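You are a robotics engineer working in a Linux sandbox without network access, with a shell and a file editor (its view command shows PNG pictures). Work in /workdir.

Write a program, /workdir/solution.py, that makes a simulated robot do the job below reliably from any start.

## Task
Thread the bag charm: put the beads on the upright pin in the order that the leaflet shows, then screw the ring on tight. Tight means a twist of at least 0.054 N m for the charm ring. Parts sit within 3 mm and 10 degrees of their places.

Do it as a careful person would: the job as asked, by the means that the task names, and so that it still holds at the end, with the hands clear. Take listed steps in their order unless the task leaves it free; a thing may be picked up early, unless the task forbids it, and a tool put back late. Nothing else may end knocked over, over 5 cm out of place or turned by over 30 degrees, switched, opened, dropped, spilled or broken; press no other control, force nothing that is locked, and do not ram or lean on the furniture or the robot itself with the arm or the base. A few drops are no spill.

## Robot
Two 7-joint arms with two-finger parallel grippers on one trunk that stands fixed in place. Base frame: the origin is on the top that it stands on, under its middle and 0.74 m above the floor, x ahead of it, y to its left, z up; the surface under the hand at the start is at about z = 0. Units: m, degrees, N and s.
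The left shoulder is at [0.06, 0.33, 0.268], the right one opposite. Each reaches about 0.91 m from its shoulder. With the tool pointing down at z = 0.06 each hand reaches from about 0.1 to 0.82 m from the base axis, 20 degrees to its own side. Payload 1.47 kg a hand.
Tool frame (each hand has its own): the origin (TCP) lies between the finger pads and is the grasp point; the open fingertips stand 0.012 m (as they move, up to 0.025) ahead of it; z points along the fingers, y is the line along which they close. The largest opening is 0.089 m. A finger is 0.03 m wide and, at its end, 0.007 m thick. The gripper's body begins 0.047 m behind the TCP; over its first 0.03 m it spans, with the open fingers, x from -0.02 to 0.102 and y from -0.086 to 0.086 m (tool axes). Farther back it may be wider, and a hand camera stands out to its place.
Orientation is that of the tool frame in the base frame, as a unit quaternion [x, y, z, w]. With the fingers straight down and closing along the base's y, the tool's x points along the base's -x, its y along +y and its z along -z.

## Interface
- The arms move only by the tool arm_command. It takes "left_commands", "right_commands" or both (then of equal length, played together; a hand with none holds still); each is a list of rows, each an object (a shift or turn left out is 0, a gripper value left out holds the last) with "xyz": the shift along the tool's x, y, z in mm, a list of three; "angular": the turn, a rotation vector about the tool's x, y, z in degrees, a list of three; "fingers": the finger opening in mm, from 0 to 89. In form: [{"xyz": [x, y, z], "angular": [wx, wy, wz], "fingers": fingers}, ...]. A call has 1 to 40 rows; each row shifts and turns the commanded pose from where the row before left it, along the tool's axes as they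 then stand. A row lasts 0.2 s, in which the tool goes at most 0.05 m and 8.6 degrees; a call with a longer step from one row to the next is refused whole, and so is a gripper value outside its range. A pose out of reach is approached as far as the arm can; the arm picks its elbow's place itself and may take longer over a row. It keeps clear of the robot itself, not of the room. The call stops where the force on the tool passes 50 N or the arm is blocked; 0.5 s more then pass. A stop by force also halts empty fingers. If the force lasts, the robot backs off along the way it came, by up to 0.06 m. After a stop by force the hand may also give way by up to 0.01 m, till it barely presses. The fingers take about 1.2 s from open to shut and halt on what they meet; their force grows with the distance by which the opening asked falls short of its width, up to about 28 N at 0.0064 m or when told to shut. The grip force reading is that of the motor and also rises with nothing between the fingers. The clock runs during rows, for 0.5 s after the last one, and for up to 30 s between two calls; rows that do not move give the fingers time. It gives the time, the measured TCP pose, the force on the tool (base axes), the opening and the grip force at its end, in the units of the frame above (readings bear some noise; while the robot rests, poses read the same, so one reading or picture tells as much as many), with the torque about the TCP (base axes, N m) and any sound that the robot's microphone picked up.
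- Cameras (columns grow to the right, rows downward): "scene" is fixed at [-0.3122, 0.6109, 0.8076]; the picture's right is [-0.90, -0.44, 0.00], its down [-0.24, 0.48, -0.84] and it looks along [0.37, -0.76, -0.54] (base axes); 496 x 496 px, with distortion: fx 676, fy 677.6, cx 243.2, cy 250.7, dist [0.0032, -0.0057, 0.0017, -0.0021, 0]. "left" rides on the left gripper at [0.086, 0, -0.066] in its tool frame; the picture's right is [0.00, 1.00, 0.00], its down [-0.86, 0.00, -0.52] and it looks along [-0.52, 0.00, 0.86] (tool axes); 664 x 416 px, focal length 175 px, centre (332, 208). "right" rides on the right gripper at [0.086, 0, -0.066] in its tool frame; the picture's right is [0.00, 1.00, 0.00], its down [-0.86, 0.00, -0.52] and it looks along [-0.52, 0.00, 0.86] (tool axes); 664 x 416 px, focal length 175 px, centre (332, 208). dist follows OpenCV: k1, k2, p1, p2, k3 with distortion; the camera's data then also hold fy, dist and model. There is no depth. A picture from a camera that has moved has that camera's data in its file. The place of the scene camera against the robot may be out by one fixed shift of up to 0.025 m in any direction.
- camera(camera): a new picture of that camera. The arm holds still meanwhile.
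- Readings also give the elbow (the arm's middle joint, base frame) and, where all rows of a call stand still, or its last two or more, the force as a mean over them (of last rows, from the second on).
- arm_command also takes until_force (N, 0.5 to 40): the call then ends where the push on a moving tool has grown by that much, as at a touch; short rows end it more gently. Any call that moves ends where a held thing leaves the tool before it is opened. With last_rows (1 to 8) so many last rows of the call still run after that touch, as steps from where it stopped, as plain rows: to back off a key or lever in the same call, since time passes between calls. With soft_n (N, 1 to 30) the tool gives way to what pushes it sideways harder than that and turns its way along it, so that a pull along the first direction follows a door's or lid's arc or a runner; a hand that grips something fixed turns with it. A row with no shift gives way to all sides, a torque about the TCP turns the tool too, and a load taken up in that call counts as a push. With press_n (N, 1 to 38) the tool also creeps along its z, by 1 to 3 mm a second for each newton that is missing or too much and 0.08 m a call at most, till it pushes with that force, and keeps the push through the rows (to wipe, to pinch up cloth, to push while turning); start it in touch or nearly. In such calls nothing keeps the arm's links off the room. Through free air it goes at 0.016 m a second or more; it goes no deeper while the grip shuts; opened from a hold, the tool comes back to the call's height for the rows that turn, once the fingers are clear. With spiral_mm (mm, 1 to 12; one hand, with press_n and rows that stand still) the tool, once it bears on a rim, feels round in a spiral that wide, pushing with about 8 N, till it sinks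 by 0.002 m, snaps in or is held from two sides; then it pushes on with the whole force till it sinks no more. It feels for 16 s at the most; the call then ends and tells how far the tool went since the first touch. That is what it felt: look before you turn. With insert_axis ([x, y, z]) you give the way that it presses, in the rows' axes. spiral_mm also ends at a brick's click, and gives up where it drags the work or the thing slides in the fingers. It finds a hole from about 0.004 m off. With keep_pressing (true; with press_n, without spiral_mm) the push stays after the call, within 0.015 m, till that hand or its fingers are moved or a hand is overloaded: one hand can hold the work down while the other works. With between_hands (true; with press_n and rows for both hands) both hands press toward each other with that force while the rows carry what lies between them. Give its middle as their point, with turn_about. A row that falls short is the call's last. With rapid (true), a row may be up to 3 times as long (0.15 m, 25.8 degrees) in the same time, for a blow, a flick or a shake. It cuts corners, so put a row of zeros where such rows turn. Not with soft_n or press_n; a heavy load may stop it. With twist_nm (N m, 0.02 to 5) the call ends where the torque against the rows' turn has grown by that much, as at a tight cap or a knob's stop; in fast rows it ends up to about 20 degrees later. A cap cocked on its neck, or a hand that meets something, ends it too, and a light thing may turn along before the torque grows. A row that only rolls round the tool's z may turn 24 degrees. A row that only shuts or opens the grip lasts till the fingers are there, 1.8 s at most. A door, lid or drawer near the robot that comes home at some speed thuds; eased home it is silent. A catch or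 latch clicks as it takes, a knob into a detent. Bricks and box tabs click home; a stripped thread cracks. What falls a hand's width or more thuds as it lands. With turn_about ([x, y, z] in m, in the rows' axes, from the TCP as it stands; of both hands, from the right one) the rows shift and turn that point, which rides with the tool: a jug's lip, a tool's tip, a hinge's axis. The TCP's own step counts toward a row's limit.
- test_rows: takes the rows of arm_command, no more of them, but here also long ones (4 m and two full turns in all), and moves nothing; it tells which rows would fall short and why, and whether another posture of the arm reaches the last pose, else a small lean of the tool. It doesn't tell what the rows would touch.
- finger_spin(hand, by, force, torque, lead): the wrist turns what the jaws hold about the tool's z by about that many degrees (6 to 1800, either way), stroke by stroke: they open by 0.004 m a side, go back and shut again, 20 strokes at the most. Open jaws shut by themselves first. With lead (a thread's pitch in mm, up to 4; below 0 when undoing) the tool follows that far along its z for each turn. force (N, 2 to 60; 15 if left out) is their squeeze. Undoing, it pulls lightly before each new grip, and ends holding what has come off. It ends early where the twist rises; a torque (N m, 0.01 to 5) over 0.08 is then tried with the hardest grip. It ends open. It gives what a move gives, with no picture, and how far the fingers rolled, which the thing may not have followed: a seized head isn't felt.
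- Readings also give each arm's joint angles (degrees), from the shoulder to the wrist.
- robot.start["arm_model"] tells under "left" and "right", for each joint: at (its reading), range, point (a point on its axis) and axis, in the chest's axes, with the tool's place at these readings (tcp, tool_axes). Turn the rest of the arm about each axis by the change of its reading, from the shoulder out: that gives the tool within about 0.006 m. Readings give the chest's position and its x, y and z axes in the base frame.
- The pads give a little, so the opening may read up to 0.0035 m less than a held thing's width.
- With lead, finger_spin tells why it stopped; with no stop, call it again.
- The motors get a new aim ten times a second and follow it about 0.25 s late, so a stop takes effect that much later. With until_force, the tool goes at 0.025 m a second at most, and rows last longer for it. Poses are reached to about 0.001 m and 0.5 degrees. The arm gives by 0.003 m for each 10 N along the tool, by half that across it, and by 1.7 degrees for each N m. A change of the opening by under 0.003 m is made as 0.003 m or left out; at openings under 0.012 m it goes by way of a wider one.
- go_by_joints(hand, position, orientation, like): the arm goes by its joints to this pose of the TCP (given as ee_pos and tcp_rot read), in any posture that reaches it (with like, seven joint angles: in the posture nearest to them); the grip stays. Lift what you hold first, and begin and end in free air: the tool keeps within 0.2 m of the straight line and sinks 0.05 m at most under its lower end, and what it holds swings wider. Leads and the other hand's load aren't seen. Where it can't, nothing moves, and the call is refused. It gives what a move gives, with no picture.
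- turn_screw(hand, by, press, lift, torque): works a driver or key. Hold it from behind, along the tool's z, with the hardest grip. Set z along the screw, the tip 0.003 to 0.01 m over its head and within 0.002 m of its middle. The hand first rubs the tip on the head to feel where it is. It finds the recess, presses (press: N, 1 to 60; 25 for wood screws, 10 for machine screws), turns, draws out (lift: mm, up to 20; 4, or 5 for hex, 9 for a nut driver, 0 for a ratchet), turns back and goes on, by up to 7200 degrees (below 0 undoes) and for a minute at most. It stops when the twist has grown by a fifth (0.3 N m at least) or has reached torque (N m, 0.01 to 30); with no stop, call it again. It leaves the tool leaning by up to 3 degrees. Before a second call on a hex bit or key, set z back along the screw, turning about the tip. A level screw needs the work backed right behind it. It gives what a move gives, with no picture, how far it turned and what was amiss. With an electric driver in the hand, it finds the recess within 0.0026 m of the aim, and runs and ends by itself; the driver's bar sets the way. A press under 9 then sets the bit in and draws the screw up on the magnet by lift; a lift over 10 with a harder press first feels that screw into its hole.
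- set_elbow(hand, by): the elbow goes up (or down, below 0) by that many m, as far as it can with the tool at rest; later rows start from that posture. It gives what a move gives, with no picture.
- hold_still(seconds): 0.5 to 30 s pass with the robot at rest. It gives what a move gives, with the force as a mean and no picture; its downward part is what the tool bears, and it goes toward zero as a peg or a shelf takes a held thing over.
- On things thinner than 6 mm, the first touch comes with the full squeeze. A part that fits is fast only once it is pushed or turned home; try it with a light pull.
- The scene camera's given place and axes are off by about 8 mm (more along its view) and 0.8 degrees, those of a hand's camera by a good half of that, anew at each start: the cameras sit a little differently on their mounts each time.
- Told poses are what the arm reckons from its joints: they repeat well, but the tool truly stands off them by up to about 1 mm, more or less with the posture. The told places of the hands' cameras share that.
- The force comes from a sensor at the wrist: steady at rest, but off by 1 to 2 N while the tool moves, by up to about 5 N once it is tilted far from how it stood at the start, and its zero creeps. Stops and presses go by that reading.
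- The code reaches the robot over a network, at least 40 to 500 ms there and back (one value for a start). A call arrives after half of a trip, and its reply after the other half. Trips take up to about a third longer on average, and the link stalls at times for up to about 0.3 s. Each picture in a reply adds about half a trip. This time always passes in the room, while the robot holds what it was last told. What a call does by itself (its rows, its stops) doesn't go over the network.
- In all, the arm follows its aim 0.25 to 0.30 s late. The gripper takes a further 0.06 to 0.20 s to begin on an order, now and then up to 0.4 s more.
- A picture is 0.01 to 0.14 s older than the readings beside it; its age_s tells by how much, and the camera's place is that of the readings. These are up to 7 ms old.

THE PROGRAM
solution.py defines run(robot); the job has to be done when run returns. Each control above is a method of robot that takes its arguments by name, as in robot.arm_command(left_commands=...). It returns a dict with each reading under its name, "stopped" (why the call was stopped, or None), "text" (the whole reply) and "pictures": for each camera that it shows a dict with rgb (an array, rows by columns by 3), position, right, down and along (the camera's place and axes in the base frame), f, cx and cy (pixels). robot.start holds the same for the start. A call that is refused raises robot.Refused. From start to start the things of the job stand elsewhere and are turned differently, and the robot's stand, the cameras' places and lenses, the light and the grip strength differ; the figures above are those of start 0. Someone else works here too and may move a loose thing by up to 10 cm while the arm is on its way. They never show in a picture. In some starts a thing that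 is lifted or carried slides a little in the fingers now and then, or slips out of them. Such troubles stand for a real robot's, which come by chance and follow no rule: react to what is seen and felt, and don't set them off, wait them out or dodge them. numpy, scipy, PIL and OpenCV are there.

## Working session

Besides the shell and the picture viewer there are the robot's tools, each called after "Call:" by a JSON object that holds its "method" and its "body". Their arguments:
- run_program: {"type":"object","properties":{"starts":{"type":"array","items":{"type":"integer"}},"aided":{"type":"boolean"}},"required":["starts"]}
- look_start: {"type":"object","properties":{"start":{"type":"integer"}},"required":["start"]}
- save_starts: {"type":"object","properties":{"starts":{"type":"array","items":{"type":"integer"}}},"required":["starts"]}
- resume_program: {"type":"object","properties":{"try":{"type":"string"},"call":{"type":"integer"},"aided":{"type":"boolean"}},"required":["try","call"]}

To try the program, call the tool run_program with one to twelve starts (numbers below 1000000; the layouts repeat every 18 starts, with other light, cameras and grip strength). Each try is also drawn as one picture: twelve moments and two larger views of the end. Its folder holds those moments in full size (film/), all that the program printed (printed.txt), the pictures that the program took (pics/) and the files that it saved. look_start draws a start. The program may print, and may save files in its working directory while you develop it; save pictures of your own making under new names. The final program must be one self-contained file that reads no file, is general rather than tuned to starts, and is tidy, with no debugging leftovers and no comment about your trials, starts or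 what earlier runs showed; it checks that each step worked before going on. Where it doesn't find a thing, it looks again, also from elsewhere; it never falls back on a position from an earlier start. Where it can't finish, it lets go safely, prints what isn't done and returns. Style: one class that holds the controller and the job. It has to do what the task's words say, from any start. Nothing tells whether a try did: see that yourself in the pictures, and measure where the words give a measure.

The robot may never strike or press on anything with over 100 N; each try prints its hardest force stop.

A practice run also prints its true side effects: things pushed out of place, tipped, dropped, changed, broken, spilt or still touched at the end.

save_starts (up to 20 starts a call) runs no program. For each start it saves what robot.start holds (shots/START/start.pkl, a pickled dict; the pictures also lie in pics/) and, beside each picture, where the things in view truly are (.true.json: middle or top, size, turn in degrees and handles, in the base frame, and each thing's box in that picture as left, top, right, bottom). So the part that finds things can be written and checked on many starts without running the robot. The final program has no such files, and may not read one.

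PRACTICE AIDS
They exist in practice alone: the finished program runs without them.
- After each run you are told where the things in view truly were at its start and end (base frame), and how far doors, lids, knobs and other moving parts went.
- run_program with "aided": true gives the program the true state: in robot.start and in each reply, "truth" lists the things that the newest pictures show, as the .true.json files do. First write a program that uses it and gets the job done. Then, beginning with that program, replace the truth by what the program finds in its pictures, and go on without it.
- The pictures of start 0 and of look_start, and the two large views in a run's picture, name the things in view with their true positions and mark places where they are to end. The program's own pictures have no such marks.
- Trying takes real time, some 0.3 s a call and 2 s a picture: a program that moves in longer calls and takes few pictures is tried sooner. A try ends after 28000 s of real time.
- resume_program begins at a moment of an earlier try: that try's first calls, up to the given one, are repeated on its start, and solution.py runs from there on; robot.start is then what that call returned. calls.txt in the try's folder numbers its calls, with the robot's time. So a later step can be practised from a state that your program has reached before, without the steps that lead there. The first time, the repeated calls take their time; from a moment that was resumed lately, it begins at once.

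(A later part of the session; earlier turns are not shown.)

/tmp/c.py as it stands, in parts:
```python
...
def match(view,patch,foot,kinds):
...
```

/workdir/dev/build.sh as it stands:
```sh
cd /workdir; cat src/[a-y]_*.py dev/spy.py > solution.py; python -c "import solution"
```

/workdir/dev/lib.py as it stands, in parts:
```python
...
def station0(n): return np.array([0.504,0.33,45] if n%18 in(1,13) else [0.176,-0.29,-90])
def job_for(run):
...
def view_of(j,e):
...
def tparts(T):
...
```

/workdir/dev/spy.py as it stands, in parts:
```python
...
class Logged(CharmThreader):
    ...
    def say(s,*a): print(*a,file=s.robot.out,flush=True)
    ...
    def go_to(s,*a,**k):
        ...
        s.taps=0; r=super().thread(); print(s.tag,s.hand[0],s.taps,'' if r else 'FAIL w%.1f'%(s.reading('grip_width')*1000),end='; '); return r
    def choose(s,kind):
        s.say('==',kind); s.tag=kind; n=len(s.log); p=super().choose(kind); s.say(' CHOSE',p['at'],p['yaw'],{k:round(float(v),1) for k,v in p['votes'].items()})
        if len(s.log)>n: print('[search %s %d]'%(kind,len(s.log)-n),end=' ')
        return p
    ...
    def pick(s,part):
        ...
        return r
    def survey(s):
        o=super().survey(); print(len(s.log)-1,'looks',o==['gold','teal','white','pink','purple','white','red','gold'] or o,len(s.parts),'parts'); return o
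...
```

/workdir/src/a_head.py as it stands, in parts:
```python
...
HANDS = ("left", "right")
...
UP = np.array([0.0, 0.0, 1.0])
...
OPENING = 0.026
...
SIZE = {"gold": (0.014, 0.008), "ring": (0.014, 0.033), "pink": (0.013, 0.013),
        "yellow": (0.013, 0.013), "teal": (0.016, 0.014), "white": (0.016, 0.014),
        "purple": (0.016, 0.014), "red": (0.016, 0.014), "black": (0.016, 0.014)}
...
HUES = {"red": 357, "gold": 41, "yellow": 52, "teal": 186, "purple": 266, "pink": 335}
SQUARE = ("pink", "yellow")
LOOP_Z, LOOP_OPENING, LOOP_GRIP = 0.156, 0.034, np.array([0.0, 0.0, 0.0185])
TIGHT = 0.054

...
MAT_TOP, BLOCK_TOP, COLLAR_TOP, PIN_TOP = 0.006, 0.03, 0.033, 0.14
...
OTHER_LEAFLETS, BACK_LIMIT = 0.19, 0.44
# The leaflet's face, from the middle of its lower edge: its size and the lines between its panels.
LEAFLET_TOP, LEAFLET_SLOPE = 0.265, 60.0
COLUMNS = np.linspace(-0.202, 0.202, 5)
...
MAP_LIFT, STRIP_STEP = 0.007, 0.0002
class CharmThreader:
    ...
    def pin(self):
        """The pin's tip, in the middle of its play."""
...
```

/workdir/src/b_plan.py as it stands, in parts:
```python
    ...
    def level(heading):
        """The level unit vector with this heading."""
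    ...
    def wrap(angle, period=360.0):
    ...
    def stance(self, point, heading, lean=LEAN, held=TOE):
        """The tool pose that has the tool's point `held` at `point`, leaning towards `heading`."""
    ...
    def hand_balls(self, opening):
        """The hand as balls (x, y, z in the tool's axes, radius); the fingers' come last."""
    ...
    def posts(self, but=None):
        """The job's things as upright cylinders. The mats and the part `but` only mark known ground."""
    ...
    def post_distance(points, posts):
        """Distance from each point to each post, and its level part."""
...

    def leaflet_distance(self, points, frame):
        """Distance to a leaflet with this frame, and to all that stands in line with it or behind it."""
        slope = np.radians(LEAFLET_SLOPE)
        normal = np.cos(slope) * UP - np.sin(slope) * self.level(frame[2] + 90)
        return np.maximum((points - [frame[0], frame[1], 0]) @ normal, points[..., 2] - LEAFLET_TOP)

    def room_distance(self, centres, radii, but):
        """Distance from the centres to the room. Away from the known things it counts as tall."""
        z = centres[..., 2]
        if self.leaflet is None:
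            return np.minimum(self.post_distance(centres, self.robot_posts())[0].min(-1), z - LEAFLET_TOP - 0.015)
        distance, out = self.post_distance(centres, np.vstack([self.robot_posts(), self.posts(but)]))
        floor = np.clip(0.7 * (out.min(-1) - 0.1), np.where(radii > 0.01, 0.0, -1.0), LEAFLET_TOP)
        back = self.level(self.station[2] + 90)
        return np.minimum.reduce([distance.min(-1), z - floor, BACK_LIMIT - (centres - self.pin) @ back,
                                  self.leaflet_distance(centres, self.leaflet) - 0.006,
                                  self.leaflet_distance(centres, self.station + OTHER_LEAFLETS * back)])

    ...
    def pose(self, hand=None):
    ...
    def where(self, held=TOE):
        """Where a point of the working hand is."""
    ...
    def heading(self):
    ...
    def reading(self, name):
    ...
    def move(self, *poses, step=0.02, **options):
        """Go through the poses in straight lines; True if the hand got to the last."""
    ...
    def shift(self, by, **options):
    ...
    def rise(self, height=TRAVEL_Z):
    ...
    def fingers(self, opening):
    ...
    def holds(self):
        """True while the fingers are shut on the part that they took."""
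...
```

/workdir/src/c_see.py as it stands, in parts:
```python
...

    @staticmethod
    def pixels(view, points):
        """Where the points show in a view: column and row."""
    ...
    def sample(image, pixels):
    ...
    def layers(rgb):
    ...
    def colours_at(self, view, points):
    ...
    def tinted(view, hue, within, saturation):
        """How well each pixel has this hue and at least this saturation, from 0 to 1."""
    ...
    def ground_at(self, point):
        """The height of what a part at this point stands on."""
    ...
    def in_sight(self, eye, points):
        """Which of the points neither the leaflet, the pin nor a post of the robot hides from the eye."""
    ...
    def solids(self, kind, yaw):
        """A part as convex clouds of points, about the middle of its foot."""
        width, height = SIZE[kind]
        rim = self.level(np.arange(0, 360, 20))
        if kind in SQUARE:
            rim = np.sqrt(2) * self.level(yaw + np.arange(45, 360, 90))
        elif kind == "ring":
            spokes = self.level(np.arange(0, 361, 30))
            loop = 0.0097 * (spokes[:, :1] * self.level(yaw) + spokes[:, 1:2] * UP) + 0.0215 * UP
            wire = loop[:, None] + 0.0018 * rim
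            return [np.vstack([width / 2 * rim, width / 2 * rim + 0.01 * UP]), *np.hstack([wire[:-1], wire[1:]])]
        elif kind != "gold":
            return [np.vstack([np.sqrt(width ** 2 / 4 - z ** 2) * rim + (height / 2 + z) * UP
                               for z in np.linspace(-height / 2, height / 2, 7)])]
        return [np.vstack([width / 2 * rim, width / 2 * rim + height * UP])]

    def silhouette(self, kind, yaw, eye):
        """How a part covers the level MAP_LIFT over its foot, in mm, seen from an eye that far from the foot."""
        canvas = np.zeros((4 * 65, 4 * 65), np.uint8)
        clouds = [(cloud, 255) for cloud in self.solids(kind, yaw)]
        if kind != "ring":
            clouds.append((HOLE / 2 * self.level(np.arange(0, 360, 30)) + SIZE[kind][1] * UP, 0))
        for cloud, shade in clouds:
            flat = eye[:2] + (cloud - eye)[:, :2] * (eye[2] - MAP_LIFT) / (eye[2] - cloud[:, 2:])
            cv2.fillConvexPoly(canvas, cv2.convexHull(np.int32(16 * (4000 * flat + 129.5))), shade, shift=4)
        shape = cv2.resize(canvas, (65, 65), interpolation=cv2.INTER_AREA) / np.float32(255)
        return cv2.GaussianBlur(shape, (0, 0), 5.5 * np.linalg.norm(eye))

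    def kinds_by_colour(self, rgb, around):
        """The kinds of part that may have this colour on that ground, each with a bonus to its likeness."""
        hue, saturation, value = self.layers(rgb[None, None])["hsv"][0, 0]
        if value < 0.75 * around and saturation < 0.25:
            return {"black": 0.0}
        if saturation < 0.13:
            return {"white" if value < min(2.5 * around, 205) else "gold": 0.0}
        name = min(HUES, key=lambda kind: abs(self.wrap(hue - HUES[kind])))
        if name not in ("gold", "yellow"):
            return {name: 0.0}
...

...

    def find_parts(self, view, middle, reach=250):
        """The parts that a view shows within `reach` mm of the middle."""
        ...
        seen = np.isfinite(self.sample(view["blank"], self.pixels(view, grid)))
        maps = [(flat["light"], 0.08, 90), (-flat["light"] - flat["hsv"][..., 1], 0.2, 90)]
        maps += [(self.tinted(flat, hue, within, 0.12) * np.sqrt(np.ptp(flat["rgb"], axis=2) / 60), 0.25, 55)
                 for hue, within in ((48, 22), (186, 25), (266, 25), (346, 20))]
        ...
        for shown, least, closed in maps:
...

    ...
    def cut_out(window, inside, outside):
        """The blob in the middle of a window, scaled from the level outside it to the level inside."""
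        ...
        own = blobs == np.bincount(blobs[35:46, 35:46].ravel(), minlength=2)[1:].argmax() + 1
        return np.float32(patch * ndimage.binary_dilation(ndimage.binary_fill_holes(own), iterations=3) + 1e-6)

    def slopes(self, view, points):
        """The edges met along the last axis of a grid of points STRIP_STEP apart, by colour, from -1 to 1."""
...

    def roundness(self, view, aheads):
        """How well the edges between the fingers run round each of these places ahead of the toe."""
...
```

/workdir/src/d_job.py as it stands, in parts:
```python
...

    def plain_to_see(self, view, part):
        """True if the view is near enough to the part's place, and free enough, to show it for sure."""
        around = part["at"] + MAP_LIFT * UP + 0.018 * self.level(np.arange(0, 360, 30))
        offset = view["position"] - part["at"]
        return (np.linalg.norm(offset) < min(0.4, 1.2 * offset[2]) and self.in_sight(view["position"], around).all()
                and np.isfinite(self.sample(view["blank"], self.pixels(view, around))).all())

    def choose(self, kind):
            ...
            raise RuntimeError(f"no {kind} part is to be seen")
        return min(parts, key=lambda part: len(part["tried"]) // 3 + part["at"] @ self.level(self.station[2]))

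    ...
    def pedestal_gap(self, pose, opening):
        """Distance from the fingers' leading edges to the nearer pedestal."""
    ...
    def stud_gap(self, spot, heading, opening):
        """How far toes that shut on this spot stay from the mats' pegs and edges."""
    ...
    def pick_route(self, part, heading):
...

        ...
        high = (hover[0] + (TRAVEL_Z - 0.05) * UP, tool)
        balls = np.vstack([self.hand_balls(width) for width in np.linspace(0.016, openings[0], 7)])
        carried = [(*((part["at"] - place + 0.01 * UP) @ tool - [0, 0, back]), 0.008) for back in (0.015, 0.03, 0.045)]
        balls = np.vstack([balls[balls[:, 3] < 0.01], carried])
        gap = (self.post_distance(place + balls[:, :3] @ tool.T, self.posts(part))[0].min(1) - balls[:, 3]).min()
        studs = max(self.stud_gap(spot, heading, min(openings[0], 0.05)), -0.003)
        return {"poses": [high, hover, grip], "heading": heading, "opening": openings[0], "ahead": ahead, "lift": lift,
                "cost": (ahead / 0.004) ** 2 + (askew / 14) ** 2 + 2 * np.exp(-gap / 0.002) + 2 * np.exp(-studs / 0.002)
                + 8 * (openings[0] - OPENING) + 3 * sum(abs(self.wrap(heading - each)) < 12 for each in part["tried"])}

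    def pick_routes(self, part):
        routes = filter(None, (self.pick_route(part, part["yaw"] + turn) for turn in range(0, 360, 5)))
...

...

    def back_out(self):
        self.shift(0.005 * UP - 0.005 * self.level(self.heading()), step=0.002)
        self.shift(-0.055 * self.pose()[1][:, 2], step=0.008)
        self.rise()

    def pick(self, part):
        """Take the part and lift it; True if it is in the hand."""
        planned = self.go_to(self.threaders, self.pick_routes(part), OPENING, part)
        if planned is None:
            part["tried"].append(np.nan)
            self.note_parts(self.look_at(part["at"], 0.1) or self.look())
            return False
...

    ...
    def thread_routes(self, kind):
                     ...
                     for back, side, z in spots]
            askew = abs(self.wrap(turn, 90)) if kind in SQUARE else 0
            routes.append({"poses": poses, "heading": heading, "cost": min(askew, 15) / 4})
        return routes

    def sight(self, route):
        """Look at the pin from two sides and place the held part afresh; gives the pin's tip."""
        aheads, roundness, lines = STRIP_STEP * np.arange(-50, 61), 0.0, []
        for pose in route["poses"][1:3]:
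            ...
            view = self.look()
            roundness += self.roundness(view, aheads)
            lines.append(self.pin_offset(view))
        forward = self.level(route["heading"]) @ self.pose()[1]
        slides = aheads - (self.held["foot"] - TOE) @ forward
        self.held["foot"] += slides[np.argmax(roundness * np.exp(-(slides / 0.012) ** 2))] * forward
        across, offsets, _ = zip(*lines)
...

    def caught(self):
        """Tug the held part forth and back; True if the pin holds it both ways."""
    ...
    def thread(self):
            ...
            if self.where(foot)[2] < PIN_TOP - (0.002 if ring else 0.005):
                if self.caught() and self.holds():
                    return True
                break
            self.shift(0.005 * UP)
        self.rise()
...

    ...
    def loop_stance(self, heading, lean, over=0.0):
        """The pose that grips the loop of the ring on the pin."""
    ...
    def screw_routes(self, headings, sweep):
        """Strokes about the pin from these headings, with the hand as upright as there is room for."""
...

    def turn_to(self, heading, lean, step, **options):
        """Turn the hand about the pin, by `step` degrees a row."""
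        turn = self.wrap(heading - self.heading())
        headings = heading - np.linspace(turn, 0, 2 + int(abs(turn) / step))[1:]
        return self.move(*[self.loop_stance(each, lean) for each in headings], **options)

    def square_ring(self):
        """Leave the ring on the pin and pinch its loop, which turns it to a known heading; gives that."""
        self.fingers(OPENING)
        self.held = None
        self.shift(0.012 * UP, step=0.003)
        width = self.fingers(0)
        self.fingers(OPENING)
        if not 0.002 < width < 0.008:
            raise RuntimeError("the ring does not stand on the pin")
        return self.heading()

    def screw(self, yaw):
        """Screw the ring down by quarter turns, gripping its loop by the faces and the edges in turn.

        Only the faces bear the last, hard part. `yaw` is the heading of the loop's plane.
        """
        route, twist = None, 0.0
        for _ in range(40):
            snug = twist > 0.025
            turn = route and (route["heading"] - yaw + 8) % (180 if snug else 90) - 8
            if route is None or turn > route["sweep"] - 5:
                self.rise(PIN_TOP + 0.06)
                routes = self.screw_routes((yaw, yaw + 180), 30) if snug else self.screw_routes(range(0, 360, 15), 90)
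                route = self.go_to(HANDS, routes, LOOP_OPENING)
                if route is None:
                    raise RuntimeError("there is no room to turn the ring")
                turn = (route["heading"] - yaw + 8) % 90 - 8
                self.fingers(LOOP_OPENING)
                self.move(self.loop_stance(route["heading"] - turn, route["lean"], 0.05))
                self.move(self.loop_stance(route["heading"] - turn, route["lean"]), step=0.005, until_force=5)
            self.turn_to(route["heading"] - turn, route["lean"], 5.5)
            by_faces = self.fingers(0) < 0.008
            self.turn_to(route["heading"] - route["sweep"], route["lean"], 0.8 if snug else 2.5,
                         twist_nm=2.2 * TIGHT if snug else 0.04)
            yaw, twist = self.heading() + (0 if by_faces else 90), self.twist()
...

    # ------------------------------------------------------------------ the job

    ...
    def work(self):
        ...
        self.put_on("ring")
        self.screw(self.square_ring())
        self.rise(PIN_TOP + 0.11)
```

View /workdir/pics/m.png

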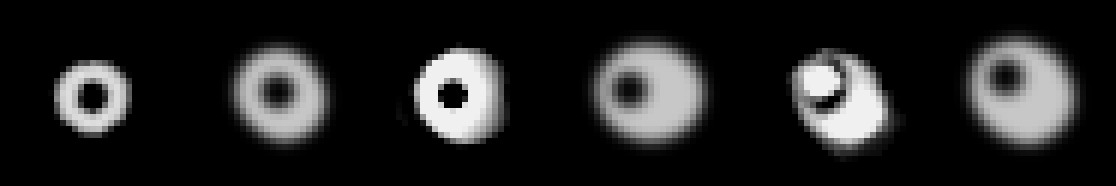

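```bash
cd /workdir && python dev/evalparts.py 019_start11 019_start13 019_start14 019_start3 017_start1 | grep -v "^  " ; python - <<'E'
def sub(p,a,b):
    s=open(p).read(); assert s.count(a)==1,(p,a,s.count(a)); open(p,'w').write(s.replace(a,b))
def cut(p,a,b,new):
    s=open(p).read(); i=s.index(a); k=s.index(b,i+1) if b else len(s); open(p,'w').write(s[:i]+new+s[k:])
open('dev/ed.py','w').write('''def sub(p,a,b):
    s=open(p).read(); assert s.count(a)==1,(p,a,s.count(a)); open(p,'w').write(s.replace(a,b))
def cut(p,a,b,new):
    s=open(p).read(); i=s.index(a); k=s.index(b,i+1) if b else len(s); open(p,'w').write(s[:i]+new+s[k:])
A,B,C,D=['/workdir/src/'+n for n in('a_head.py','b_plan.py','c_see.py','d_job.py')]
''')
exec(open('dev/ed.py').read())
sub(A,"LEAFLET_TOP, LEAFLET_SLOPE = 0.265, 60.0","LEAFLET_TOP, LEAFLET_WIDTH, LEAFLET_SLOPE = 0.265, 0.43, 60.0")
cut(B,"    def leaflet_distance","    def room_distance",'''    def leaflet_distance(self, points, frame, width=LEAFLET_WIDTH):
        """Distance to a leaflet with this frame, and to all that stands behind it."""
        slope, offsets = np.radians(LEAFLET_SLOPE), points - [frame[0], frame[1], 0]
        normal = np.cos(slope) * UP - np.sin(slope) * self.level(frame[2] + 90)
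        return np.maximum.reduce([offsets @ normal, points[..., 2] - LEAFLET_TOP,
                                  np.abs(offsets @ self.level(frame[2])) - width / 2])

''')
sub(B,"""self.leaflet_distance(centres, self.leaflet) - 0.006,
                                  self.leaflet_distance(centres, self.station + OTHER_LEAFLETS * back)])""","""self.leaflet_distance(centres, self.leaflet) - 0.002 - radii / 10,
                                  self.leaflet_distance(centres, self.station + OTHER_LEAFLETS * back, np.inf)])""")
cut(C,"    def roundness",None,'''    def held_likeness(self, view, aheads):
        """How well the edges between the fingers suit the held part, for each of these steps ahead of the toe."""
        kind, (forward, left) = self.held["kind"], self.level(self.heading() + np.array([0, 90]))
        aside, ahead = STRIP_STEP * np.mgrid[-28:29, -110:111][..., None]
        edges = self.slopes(view, self.where() + MAP_LIFT * UP + ahead * forward + aside * left)
        rim = np.sqrt(SIZE[kind][0] ** 2 / 4 - (kind not in SQUARE) * aside[:, :1] ** 2) / STRIP_STEP
        return -np.mean([edges[:, 110 + aheads - k] * edges[:, 110 + aheads + k] * np.exp(-((k - rim) / 6) ** 2)
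                         for k in range(8, 50)], axis=(0, 1, 3))
''')
sub(C,'''        maps = [(flat["light"], 0.08, 90), (-flat["light"] - flat["hsv"][..., 1], 0.2, 90)]
''','''        light, saturation = flat["light"], flat["hsv"][..., 1]
        maps = [(light, 0.08, 90), (light - 3 * np.maximum(saturation - 0.12, 0), 0.15, 75), (-light - saturation, 0.2, 90)]
''')
sub(C,"return cv2.GaussianBlur(shape, (0, 0), 5.5 * np.linalg.norm(eye))","return cv2.GaussianBlur(shape, (0, 0), np.hypot(5.5 * np.linalg.norm(eye), 0.8))")
sub(C,"        return np.float32(patch * ndimage.binary_dilation(ndimage.binary_fill_holes(own), iterations=3) + 1e-6)",
"""        patch = patch * ndimage.binary_dilation(ndimage.binary_fill_holes(own), iterations=3) + 1e-6
        return cv2.GaussianBlur(np.float32(patch), (0, 0), 0.8)""")
sub(D,'''        aheads, roundness, lines = STRIP_STEP * np.arange(-50, 61), 0.0, []''','''        aheads, likeness, lines = np.arange(-50, 61), 0.0, []''')
sub(D,"roundness += self.roundness(view, aheads)","likeness += self.held_likeness(view, aheads)")
sub(D,"slides = aheads - (","slides = STRIP_STEP * aheads - (")
sub(D,"np.argmax(roundness *","np.argmax(likeness *")
cut(D,"        balls = np.vstack([self.hand_balls(width) for width in np.linspace(0.016","    def pick_routes",'''        balls = np.vstack([self.hand_balls(width) for width in np.linspace(0.016, openings[0], 7)])
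        balls = balls[balls[:, 3] < 0.01]
        gaps = np.array([(self.post_distance(place + balls[:, :3] @ tool.T, self.posts(part))[0].min(1) - balls[:, 3]).min(),
                         self.stud_gap(spot, heading, min(openings[0], 0.05))])
        return {"poses": [high, hover, grip], "heading": heading, "opening": openings[0], "ahead": ahead, "lift": lift,
                "cost": (ahead / 0.004) ** 2 + (askew / 14) ** 2 + 3 * np.logaddexp(0, -gaps / 0.0016).sum()
                + 8 * (openings[0] - OPENING) + 3 * sum(abs(self.wrap(heading - each)) < 12 for each in part["tried"])}

''')
cut(D,"    def back_out","    def pick(self",'''    def back_out(self):
        """Take the hand up from the ground, and first out from under the pedestal if it is there."""
        place, tool = self.pose()
        if self.pedestal_gap((place + 0.03 * UP, tool), 0.013) < 0.013:
            self.shift(0.003 * UP - 0.016 * self.level(self.heading()), step=0.005)
        else:
            self.shift(0.03 * UP, step=0.005)
        self.shift(-0.04 * tool[:, 2], step=0.008)
        self.rise()

''')
sub(D,'''                if self.caught() and self.holds():
                    return True
''','''                if self.caught() and self.holds():
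                    self.station[:2] += 0.4 * (aim - self.pin)[:2]
                    return True
''')
sub(D,'''            askew = abs(self.wrap(turn, 90)) if kind in SQUARE else 0
''','''            if kind == "ring":
                poses.append(self.stance(self.pin, heading - FIRST_TURN))
            askew = abs(self.wrap(turn, 90)) if kind in SQUARE else 0
''')
sub(A,"TIGHT = 0.054","LOOP_WIDTH, LOOP_WIRE = 0.0213, 0.0036\nFIRST_TURN = 35.0\nSNUG, TIGHT = 0.04, 0.1")
cut(D,"    def turn_to","    # ------------------------------------------------------------------ the job",'''    def turn_to(self, heading, lean, step, **options):
        """Turn the hand about the pin, by `step` degrees a row."""
        turn = self.wrap(heading - self.heading())
        headings = heading - np.linspace(turn, 0, 2 + int(abs(turn) / step))[1:]
        return self.move(*[self.loop_stance(each, lean) for each in headings], **options)

    def turn_by(self, turn, **options):
        """Turn the hand, as it stands, clockwise about the pin."""
        place, tool = self.pose()
        spins = Rotation.from_rotvec(np.outer(np.linspace(0, -turn, 3 + int(turn / 2))[1:], UP), degrees=True)
        return self.move(*[(self.pin + spin @ (place - self.pin), spin @ tool) for spin in spins.as_matrix()], **options)

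    def start_ring(self):
        """Start the ring on its thread, then pinch its loop, which turns it to a known heading; gives that."""
        self.turn_by(FIRST_TURN, until_force=8)
        self.fingers(OPENING)
        self.held = None
        self.shift(0.012 * UP, step=0.003)
        width = self.fingers(0)
        self.fingers(OPENING)
        if not 0.002 < width < 0.008:
            raise RuntimeError("the ring does not stand on the pin")
        return self.heading()

    def stroke(self, route, enough):
        """Grip the loop, turn it to the route's end or till it resists with `enough`, and let go.

        Gives the heading of the loop's plane, and the twist that it bore at rest.
        """
        free = self.twist()
        if self.fingers(0) < LOOP_WIRE / 2:
            raise RuntimeError("the ring does not stand on the pin")
        self.turn_to(route["heading"] - route["sweep"], route["lean"], route["sweep"] / 36, twist_nm=enough + 0.025)
        for _ in range(4 if self.now["stopped"] else 0):
            if self.twist() - free < enough + 0.015:
                self.turn_by(0.8)
        edgewise = np.clip((self.reading("grip_width") - LOOP_WIRE) / (LOOP_WIDTH - LOOP_WIRE), 0, 1)
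        yaw, twist = self.heading() - np.degrees(np.arcsin(edgewise)), self.twist()
        self.fingers(LOOP_OPENING)
        return yaw, twist - self.twist()

    def screw(self, yaw):
        """Screw the ring down by quarter turns, gripping its loop by the faces and the edges in turn.

        Only the faces bear the last, hard part. `yaw` is the heading of the loop's plane.
        """
        route, snug = None, False
        for _ in range(60):
            turn = route and (route["heading"] - yaw + 8) % 90 - 8
            if route is None or turn > route["sweep"] - 5:
                self.rise(PIN_TOP + 0.06)
                routes = self.screw_routes((yaw, yaw + 180), 30) if snug else self.screw_routes(range(0, 360, 15), 90)
                route = self.go_to(HANDS, routes, LOOP_OPENING)
                if route is None:
                    raise RuntimeError("there is no room to turn the ring")
                turn = (route["heading"] - yaw + 8) % 90 - 8
                self.fingers(LOOP_OPENING)
                self.move(self.loop_stance(route["heading"] - turn, route["lean"], 0.05))
                self.move(self.loop_stance(route["heading"] - turn, route["lean"]), step=0.005, until_force=5)
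            self.turn_to(route["heading"] - turn, route["lean"], 5.5)
            yaw, twist = self.stroke(route, TIGHT if snug else SNUG)
            if twist > TIGHT:
                return twist
            if snug != (twist > SNUG):
                route, snug = None, not snug
        raise RuntimeError("the ring does not get tight")

''')
sub(D,"self.screw(self.square_ring())","self.screw(self.start_ring())")
sub('dev/spy.py',"    def survey(s):","""    def stroke(s,r,e):
        y,t=super().stroke(r,e); s.say('STROKE',round(y),round(t,3)); s.strokes=getattr(s,'strokes',0)+1
        if t>SNUG: print('s%d:%.2f'%(s.strokes,t),end=' ')
        return y,t
    def survey(s):""")
E
python dev/evalparts.py 019_start11 019_start13 019_start14 019_start3 017_start1
```

```text
range 0.25 {'miss gold': 1, 'miss white': 1}
range 0.42 {'X white>gold': 1, 'FP purple': 2}
range 1 {'FP white': 2, 'X white>gold': 2, 'X yellow>gold': 2, 'FP gold': 3}
range 0.25 {'miss white': 1}
  gold   n 20 like 0.88/0.96 ahead 0.2±0.6 left -0.1±0.6 max 1.5 yaw 0/0
  ring   n 20 like 0.97/0.98 ahead 0.3±0.5 left -0.2±0.6 max 1.6 yaw 2/7
  pink   n  7 like 0.94/0.96 ahead 0.9±0.7 left -0.5±0.5 max 1.8 yaw 1/5
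  yellow n 21 like 0.99/1.00 ahead 0.7±0.6 left -0.2±0.6 max 2.1 yaw 5/5
  teal   n  8 like 0.96/0.97 ahead 0.1±0.5 left -0.1±0.6 max 1.4 yaw 0/0
  white  n 22 like 0.93/0.98 ahead 0.4±0.7 left -0.4±0.5 max 1.8 yaw 0/0
  purple n 11 like 0.97/0.97 ahead -0.0±0.8 left 0.0±0.7 max 1.8 yaw 0/0
  red    n 14 like 0.96/0.97 ahead -0.1±0.6 left -0.3±0.7 max 2.0 yaw 0/0
  black  n 14 like 0.89/0.92 ahead -1.3±0.9 left 0.7±1.3 max 3.3 yaw 0/0
range 0.42 {'X white>gold': 1, 'FP purple': 2}
  gold   n 11 like 0.97/0.98 ahead 0.1±1.1 left 0.3±1.3 max 2.4 yaw 0/0
  ring   n 14 like 0.98/0.98 ahead 0.5±0.5 left 0.1±0.9 max 2.0 yaw 4/14
  pink   n 17 like 0.95/0.96 ahead 0.3±0.6 left 0.2±0.9 max 2.4 yaw 5/22
  yellow n 12 like 1.00/1.01 ahead 0.4±0.6 left -0.0±1.0 max 2.1 yaw 5/15
  teal   n  5 like 0.97/0.98 ahead 0.2±0.5 left 0.3±1.4 max 2.6 yaw 0/0
  white  n 20 like 0.91/0.96 ahead 0.8±0.9 left 0.3±1.3 max 3.5 yaw 0/0
  purple n  6 like 0.97/0.97 ahead 0.0±1.2 left 0.4±1.0 max 2.6 yaw 0/0
  red    n  8 like 0.97/0.98 ahead 0.3±1.1 left -0.2±1.3 max 2.7 yaw 0/0
  black  n  6 like 0.92/0.94 ahead -1.2±1.1 left 0.3±0.8 max 2.9 yaw 0/0
range 1 {'FP white': 2, 'X white>gold': 2, 'X yellow>gold': 2, 'FP gold': 3}
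```

View /workdir/pics/m.png

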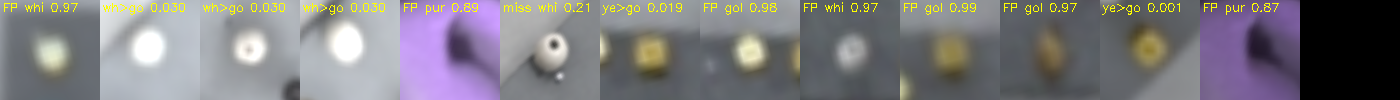

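```bash
cd /workdir && cat > /tmp/d.py <<'E'
exec(open('/workdir/dev/lib.py').read())
from multiprocessing import Pool
def one(run):
    j,L=job_for(run); j.station=station0(j.n); j.leaflet=L[-1]['leaflet']; out=[]
    for e in L[:70]:
        if e['tag'].split()[0] not in('look_at','look_closely','pick') or not e['truth']: continue
        v=view_of(j,e); j.stack_top=e['stack'] if 'stack' in e else .13; T=[p for p in tparts(e['truth']) if 0<p['at'][2]<0.03]
        for p in j.find_parts(v,v['position']+0.06*j.level(j.heading())):
            q=min(T,key=lambda q:np.linalg.norm((q['at']-p['at'])[:2]))
            if q['kind'] not in('white','gold') or np.linalg.norm((q['at']-p['at'])[:2])>0.012: continue
            c=p['at']+MAP_LIFT*UP; C=j.level(np.arange(0,360,18))
            R=j.layers(np.array([j.colours_at(v,c+r*C/1000) for r in(0,1.5,3,4.7,6,7,8,12)]))
            s=j.layers(np.median(R['rgb'][3],0)[None,None])['hsv'][0,0]
            if s[1]<0.2: out.append((q['kind'],p['range'],s[1],s[2],np.percentile(R['rgb'][7],30),np.percentile(R['hsv'][:7,:,1],80),np.median(R['hsv'][:7,:,1],axis=1).max()))
    return out
O=sum(Pool(2).map(one,sys.argv[1:]),[])
W=np.array([o[1:] for o in O if o[0]=='white']); print('white',len(W),'\n',np.percentile(W,[0,50,95,100],axis=0))
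print(np.array([o[1:] for o in O if o[0]=='gold']))
E
python /tmp/d.py 019_start11 019_start13 019_start14 019_start3 017_start1 018_start0 017_start0 017_start3 018_start3; for r in 018_start0 019_start3 019_start11 019_start13 019_start14; do awk '/^==/{k=$2} /^SIGHT/{print k, w} / w [0-9]/{for(i=1;i<=NF;i++) if($i=="w") w=$(i+1)}' runs/$r/trace.txt; done | sort | uniq -c | awk '{printf "%s %s x%s; ",$2,$3,$1}'
```

```text
white 86 
 [[  0.174   0.002 105.085  50.99    0.02    0.017]
 [  0.254   0.03  136.817  71.958   0.057   0.059]
 [  0.505   0.061 187.681  94.744   0.117   0.149]
 [  0.517   0.071 237.462 156.359   0.158   0.201]]
[[  0.182   0.034 234.134  81.443   0.436   0.672]
 [  0.176   0.153 249.822  99.92    0.384   0.656]
 [  0.34    0.047 204.999  88.834   0.063   0.061]
 [  0.328   0.077 183.006  74.91    0.123   0.113]
 [  0.537   0.18  159.469  75.606   0.199   0.196]
 [  0.34    0.043 199.479  81.857   0.078   0.062]
 [  0.325   0.109 170.907  78.338   0.184   0.184]]
gold 0.0131 x2; gold 0.0132 x1; gold 0.0137 x2; gold 0.014 x3; pink 0.0127 x2; pink 0.0128 x1; pink 0.0129 x1; purple 0.0147 x7; purple 0.0151 x1; purple 0.0152 x3; purple 0.0155 x12; purple 0.0156 x2; red 0.0151 x1; red 0.0152 x2; ring 0.0137 x1; ring 0.014 x2; teal 0.0147 x3; teal 0.0152 x1; teal 0.0155 x1; teal 0.0156 x2; teal 0.0157 x1; white 0.0147 x10; white 0.0151 x1; white 0.0152 x20; white 0.0155 x15; white 0.0156 x3; white 0.0157 x1; 
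```

```bash
cd /workdir && python - <<'E'
exec(open('dev/ed.py').read())
cut(C,"    def kinds_by_colour","        name = min(HUES",'''    def kinds_by_colour(self, rgb, hole):
        """The kinds of part that may have this colour, each with a bonus to its likeness.

        Gold that glares looks white, but for its `hole`'s saturation.
        """
        hue, saturation, _ = self.layers(rgb[None, None])["hsv"][0, 0]
        if saturation < 0.13:
            return {"gold" if hole > 0.35 else "white": 0.0}
''')
cut(C,"    def find_parts","    @staticmethod\n    def cut_out",'''    def blobs(self, flat):
        """The bead-sized blobs in a level map: row, column, the blob cut out, and the kinds that it may be."""
        light, saturation = flat["light"], flat["hsv"][..., 1]
        pale, dark = light - 3 * np.maximum(saturation - 0.12, 0), -light - saturation
        maps = [(light, 0.08, 90), (pale, 0.15, 75), (dark, 0.2, 90)]
        maps += [(self.tinted(flat, hue, within, 0.12) * np.sqrt(np.ptp(flat["rgb"], axis=2) / 60), 0.25, 55)
                 for hue, within in ((48, 22), (186, 25), (266, 25), (346, 20))]
        for shown, least, closed in maps:
            for row, column, inner, outer in self.peaks(shown, 4, least / 2):
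                inside, outside = np.percentile(shown[inner], 30), np.percentile(shown[outer], closed)
                if inside - outside > least:
                    hole = np.percentile(saturation[row - 3:row + 4, column - 3:column + 4], 80)
                    kinds = {"black": 0.0} if shown is dark else self.kinds_by_colour(np.median(flat["rgb"][inner], 0), hole)
                    yield row, column, self.cut_out(shown[row - 40:row + 41, column - 40:column + 41], inside, outside), kinds

    def white_holes(self, flat):
        """Row and column of the holes of white beads, which show even on ground as pale as they are."""
        light = flat["light"]
        for row, column, inner, outer in self.peaks(-light, 1.6, 0.22):
            if (light[inner].min() > max(light[row, column] + 0.5, np.median(light[outer]) - 0.1)
                    and flat["hsv"][row, column, 1] < 0.3 and np.median(flat["hsv"][inner][:, 1]) < 0.11):
                yield row, column

    def peaks(self, shown, size, least):
        """Row and column of the spots of this size in a level map, and the cells on a bead there and round it."""
        spot = cv2.GaussianBlur(shown, (0, 0), size) - cv2.GaussianBlur(shown, (0, 0), 2 * size)
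        tops, circle = (spot == ndimage.maximum_filter(spot, 15)) & (spot > least), self.level(np.arange(0, 360, 18))
        for cell in np.argwhere(tops[40:-40, 40:-40]) + 40:
            yield *cell, *(tuple(np.rint(cell + radius * circle[:, :2]).astype(int).T) for radius in (4.7, 12))

    def foot_under(self, view, point, height):
        """The foot of a part which the view shows at this point of the level map, `height` over that foot."""
        ray = point - view["position"]
        return point + ray * (self.ground_at(point) + height - point[2]) / ray[2] - height * UP

    def shows(self, view, foot, radius):
        """True if the view looks down on all within the radius round this place."""
        around, offset = foot + MAP_LIFT * UP + radius * self.level(np.arange(0, 360, 30)), view["position"] - foot
        return (np.hypot(*offset[:2]) < offset[2] and self.in_sight(view["position"], around).all()
                and np.isfinite(self.sample(view["blank"], self.pixels(view, around))).all())

    def find_parts(self, view, middle):
        """The parts that a view shows within 0.25 m of the middle."""
        steps = np.arange(-290, 291) / 1000
        grid = middle * [1, 1, 0] + np.stack(np.meshgrid(steps, steps, [MAT_TOP + MAP_LIFT]), -1)[:, :, 0]
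        flat, found = self.layers(self.colours_at(view, grid)), []
        for row, column, patch, kinds in self.blobs(flat):
            foot = self.foot_under(view, grid[row, column], MAP_LIFT)
            if self.shows(view, foot, 0.008):
                found.append(self.match(view, patch, foot, kinds))
        for row, column in self.white_holes(flat):
            foot = self.foot_under(view, grid[row, column], SIZE["white"][1])
            if self.shows(view, foot, 0.008):
                found.append({"kind": "white", "yaw": 0, "at": foot, "likeness": 0.905, "lead": 0.02,
                              "range": np.linalg.norm(view["position"] - foot)})
        found = [part for part in found if part["likeness"] > (0.85 if part["at"][2] > MAT_TOP / 2 else 0.9)]
        found.sort(key=lambda part: -part["likeness"])
        return [part for i, part in enumerate(found)
                if all(np.linalg.norm(part["at"] - better["at"]) > 0.013 for better in found[:i])]

''')
cut(D,"    def plain_to_see","    def choose",'''    def plain_to_see(self, view, part):
        """True if the view is near enough to the part's place, and free enough, to show it for sure."""
        offset = view["position"] - part["at"]
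        return np.linalg.norm(offset) < min(0.4, 1.2 * offset[2]) and self.shows(view, part["at"], 0.018)

''')
sub(D,'''        return min(parts, key=lambda part: len(part["tried"]) // 3 + part["at"] @ self.level(self.station[2]))''',
'''        return min(parts, key=lambda part: len(part["tried"]) // 3 + (part["at"][2] < MAT_TOP / 2)
                   + part["at"] @ self.level(self.station[2]))''')
E
python dev/evalparts.py 019_start11 019_start13 019_start14 019_start3 017_start1 018_start0 017_start3
```

```text
range 0.25 {'miss gold': 1, 'FP black': 1}
  gold   n 31 like 0.93/0.96 ahead 0.2±0.6 left -0.1±0.6 max 1.5 yaw 0/0
  ring   n 27 like 0.91/0.98 ahead 0.3±0.5 left -0.1±0.7 max 1.8 yaw 2/7
  pink   n 11 like 0.94/0.96 ahead 0.9±0.6 left -0.3±0.5 max 1.8 yaw 1/5
  yellow n 32 like 0.92/1.01 ahead 0.6±0.6 left -0.1±0.5 max 2.1 yaw 2/5
  teal   n 12 like 0.96/0.97 ahead 0.1±0.5 left -0.1±0.5 max 1.4 yaw 0/0
  white  n 40 like 0.91/0.98 ahead 0.5±0.7 left -0.2±0.5 max 1.9 yaw 0/0
  purple n 23 like 0.97/0.97 ahead -0.2±0.9 left 0.2±0.7 max 2.2 yaw 0/0
  red    n 22 like 0.96/0.97 ahead -0.4±0.7 left -0.3±0.8 max 2.0 yaw 0/0
  black  n 23 like 0.89/0.91 ahead -1.4±1.0 left 0.1±1.6 max 3.6 yaw 0/0
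range 0.42 {'X gold>white': 2}
  gold   n 16 like 0.97/0.98 ahead 0.3±1.5 left 0.5±1.3 max 5.0 yaw 0/0
  ring   n 16 like 0.98/0.98 ahead 0.4±0.7 left 0.2±1.0 max 2.4 yaw 4/14
  pink   n 19 like 0.95/0.96 ahead 0.2±0.6 left 0.3±1.0 max 2.5 yaw 5/22
  yellow n 14 like 1.00/1.01 ahead 0.3±0.6 left 0.2±1.1 max 2.3 yaw 5/15
  teal   n  7 like 0.97/0.98 ahead 0.1±0.5 left 0.8±1.4 max 2.6 yaw 0/0
  white  n 28 like 0.91/0.96 ahead 1.1±1.4 left 0.4±1.4 max 5.5 yaw 0/0
  purple n 10 like 0.97/0.97 ahead 0.4±1.3 left 0.3±0.9 max 2.6 yaw 0/0
  red    n 14 like 0.97/0.98 ahead 1.0±1.6 left -0.1±1.1 max 5.0 yaw 0/0
  black  n 11 like 0.91/0.94 ahead -0.2±1.9 left -0.1±1.2 max 3.5 yaw 0/0
range 1 {'FP white': 2, 'X yellow>gold': 3, 'FP gold': 5}
```

View /workdir/pics/m.png

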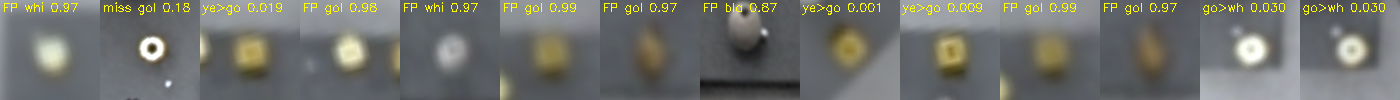

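```bash
cd /workdir && python - <<'E'
exec(open('/workdir/dev/lib.py').read())
j,L=job_for('019_start11'); j.station=L[-1]['station']; j.leaflet=L[-1]['leaflet']
v=view_of(j,L[3]); a=np.arange(-.008,.0081,.001); X=np.stack(np.broadcast_arrays(0.199-a[:,None],-.158-a[None],0.013),-1)
F=j.layers(j.colours_at(v,X)); print((F['hsv'][...,1]*100).astype(int))
m=j.match
def match(view,patch,foot,kinds):
    r=m(view,patch,foot,kinds); print(foot,kinds,r['kind'],round(float(r['likeness']),3)); return r
j.match=match; j.find_parts(v,v['position']+0.06*j.level(j.heading()))
E
```

```text
[[ 4  4  2  2  9 15 19 19 18 15 11  5  1  1  3  3  3]
 [ 2  2  4 13 25 33 36 37 32 31 25 19  9  4  1  2  3]
 [ 2  4 15 27 36 37 31 26 24 25 26 25 24 13  4  0  2]
 [ 1 12 26 32 27 17 12  8  8 10 13 18 25 25 15  3  1]
 [ 7 23 30 25 13  4  2  1  1  3  5  8 16 27 21  9  1]
 [14 28 28 16  2  2  3  2  1  1  2  4  8 14 21 12  2]
 [16 31 20  4  2  3  4  9 10  7  2  2  3  6 15 12  2]
 [20 26 12  2  3  3 12 34 48 35  8  1  4  2  7 10  3]
 [17 25 11  1  2  4 23 64 68 51 19  1  5  4  3  9  2]
 [15 23 10  1  3  3 19 49 63 47 18  1  4  3  5  7  2]
 [10 19 11  0  2  2  8 27 30 21  7  2  4  2  6  7  1]
 [ 4 14 16  5  1  3  5  8  8  5  2  3  3  3  8  5  0]
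 [ 1  9 20 17  7  4  3  3  3  3  3  3  4 10  9  4  0]
 [ 2  5 16 24 15  8  5  4  4  4  5  7 12 14  8  2  1]
 [ 2  0  7 15 21 18 13  9  7  8 11 15 19 12  4  1  2]
 [ 4  3  0  5 12 17 22 17 16 16 17 18 11  5  0  1  3]
 [ 5  4  3  1  2  5  9 11 11  9  8  6  3  1  3  3  3]]
[ 0.198 -0.159  0.006] {'white': 0.0} white 0.811
[ 0.14  -0.141  0.006] {'white': 0.0} white 0.931
[ 0.197 -0.16   0.006] {'white': 0.0} white 0.825
[ 0.14  -0.141  0.006] {'white': 0.0} white 0.935
[ 0.156 -0.191  0.006] {'black': 0.0} black 0.917
[ 0.202 -0.157  0.006] {'gold': 0.0, 'ring': 0.0, 'yellow': np.float32(-0.04)} ring 0.799
[ 0.105 -0.203  0.006] {'purple': 0.0} purple 0.974
[ 0.188 -0.193  0.006] {'red': 0.0} red 0.972
```

```bash
cd /workdir && python - <<'E'
exec(open('dev/ed.py').read())
sub(C,'''return {"gold" if hole > 0.35 else "white": 0.0}''','''return {"white": 0.0, "gold": np.clip((hole - 0.4) / 2, -0.1, 0.05)}''')
sub(C,"hole = np.percentile(saturation[row - 3:row + 4, column - 3:column + 4], 80)","hole = saturation[row - 3:row + 4, column - 3:column + 4].max()")
E
python dev/evalparts.py 019_start11 019_start13 019_start14 019_start3 017_start1 018_start0 017_start3 | grep "range\|gold\|white"; sh dev/build.sh
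```

```text
range 0.25 {'FP black': 1}
  gold   n 32 like 0.93/0.96 ahead 0.2±0.6 left -0.1±0.6 max 1.5 yaw 0/0
  white  n 40 like 0.91/0.98 ahead 0.5±0.7 left -0.2±0.5 max 1.9 yaw 0/0
range 0.42 {'X gold>white': 2}
  gold   n 16 like 0.97/0.98 ahead 0.3±1.5 left 0.5±1.3 max 5.0 yaw 0/0
  white  n 28 like 0.91/0.96 ahead 1.1±1.4 left 0.4±1.4 max 5.5 yaw 0/0
range 1 {'FP white': 2, 'X yellow>gold': 3, 'FP gold': 5}
```

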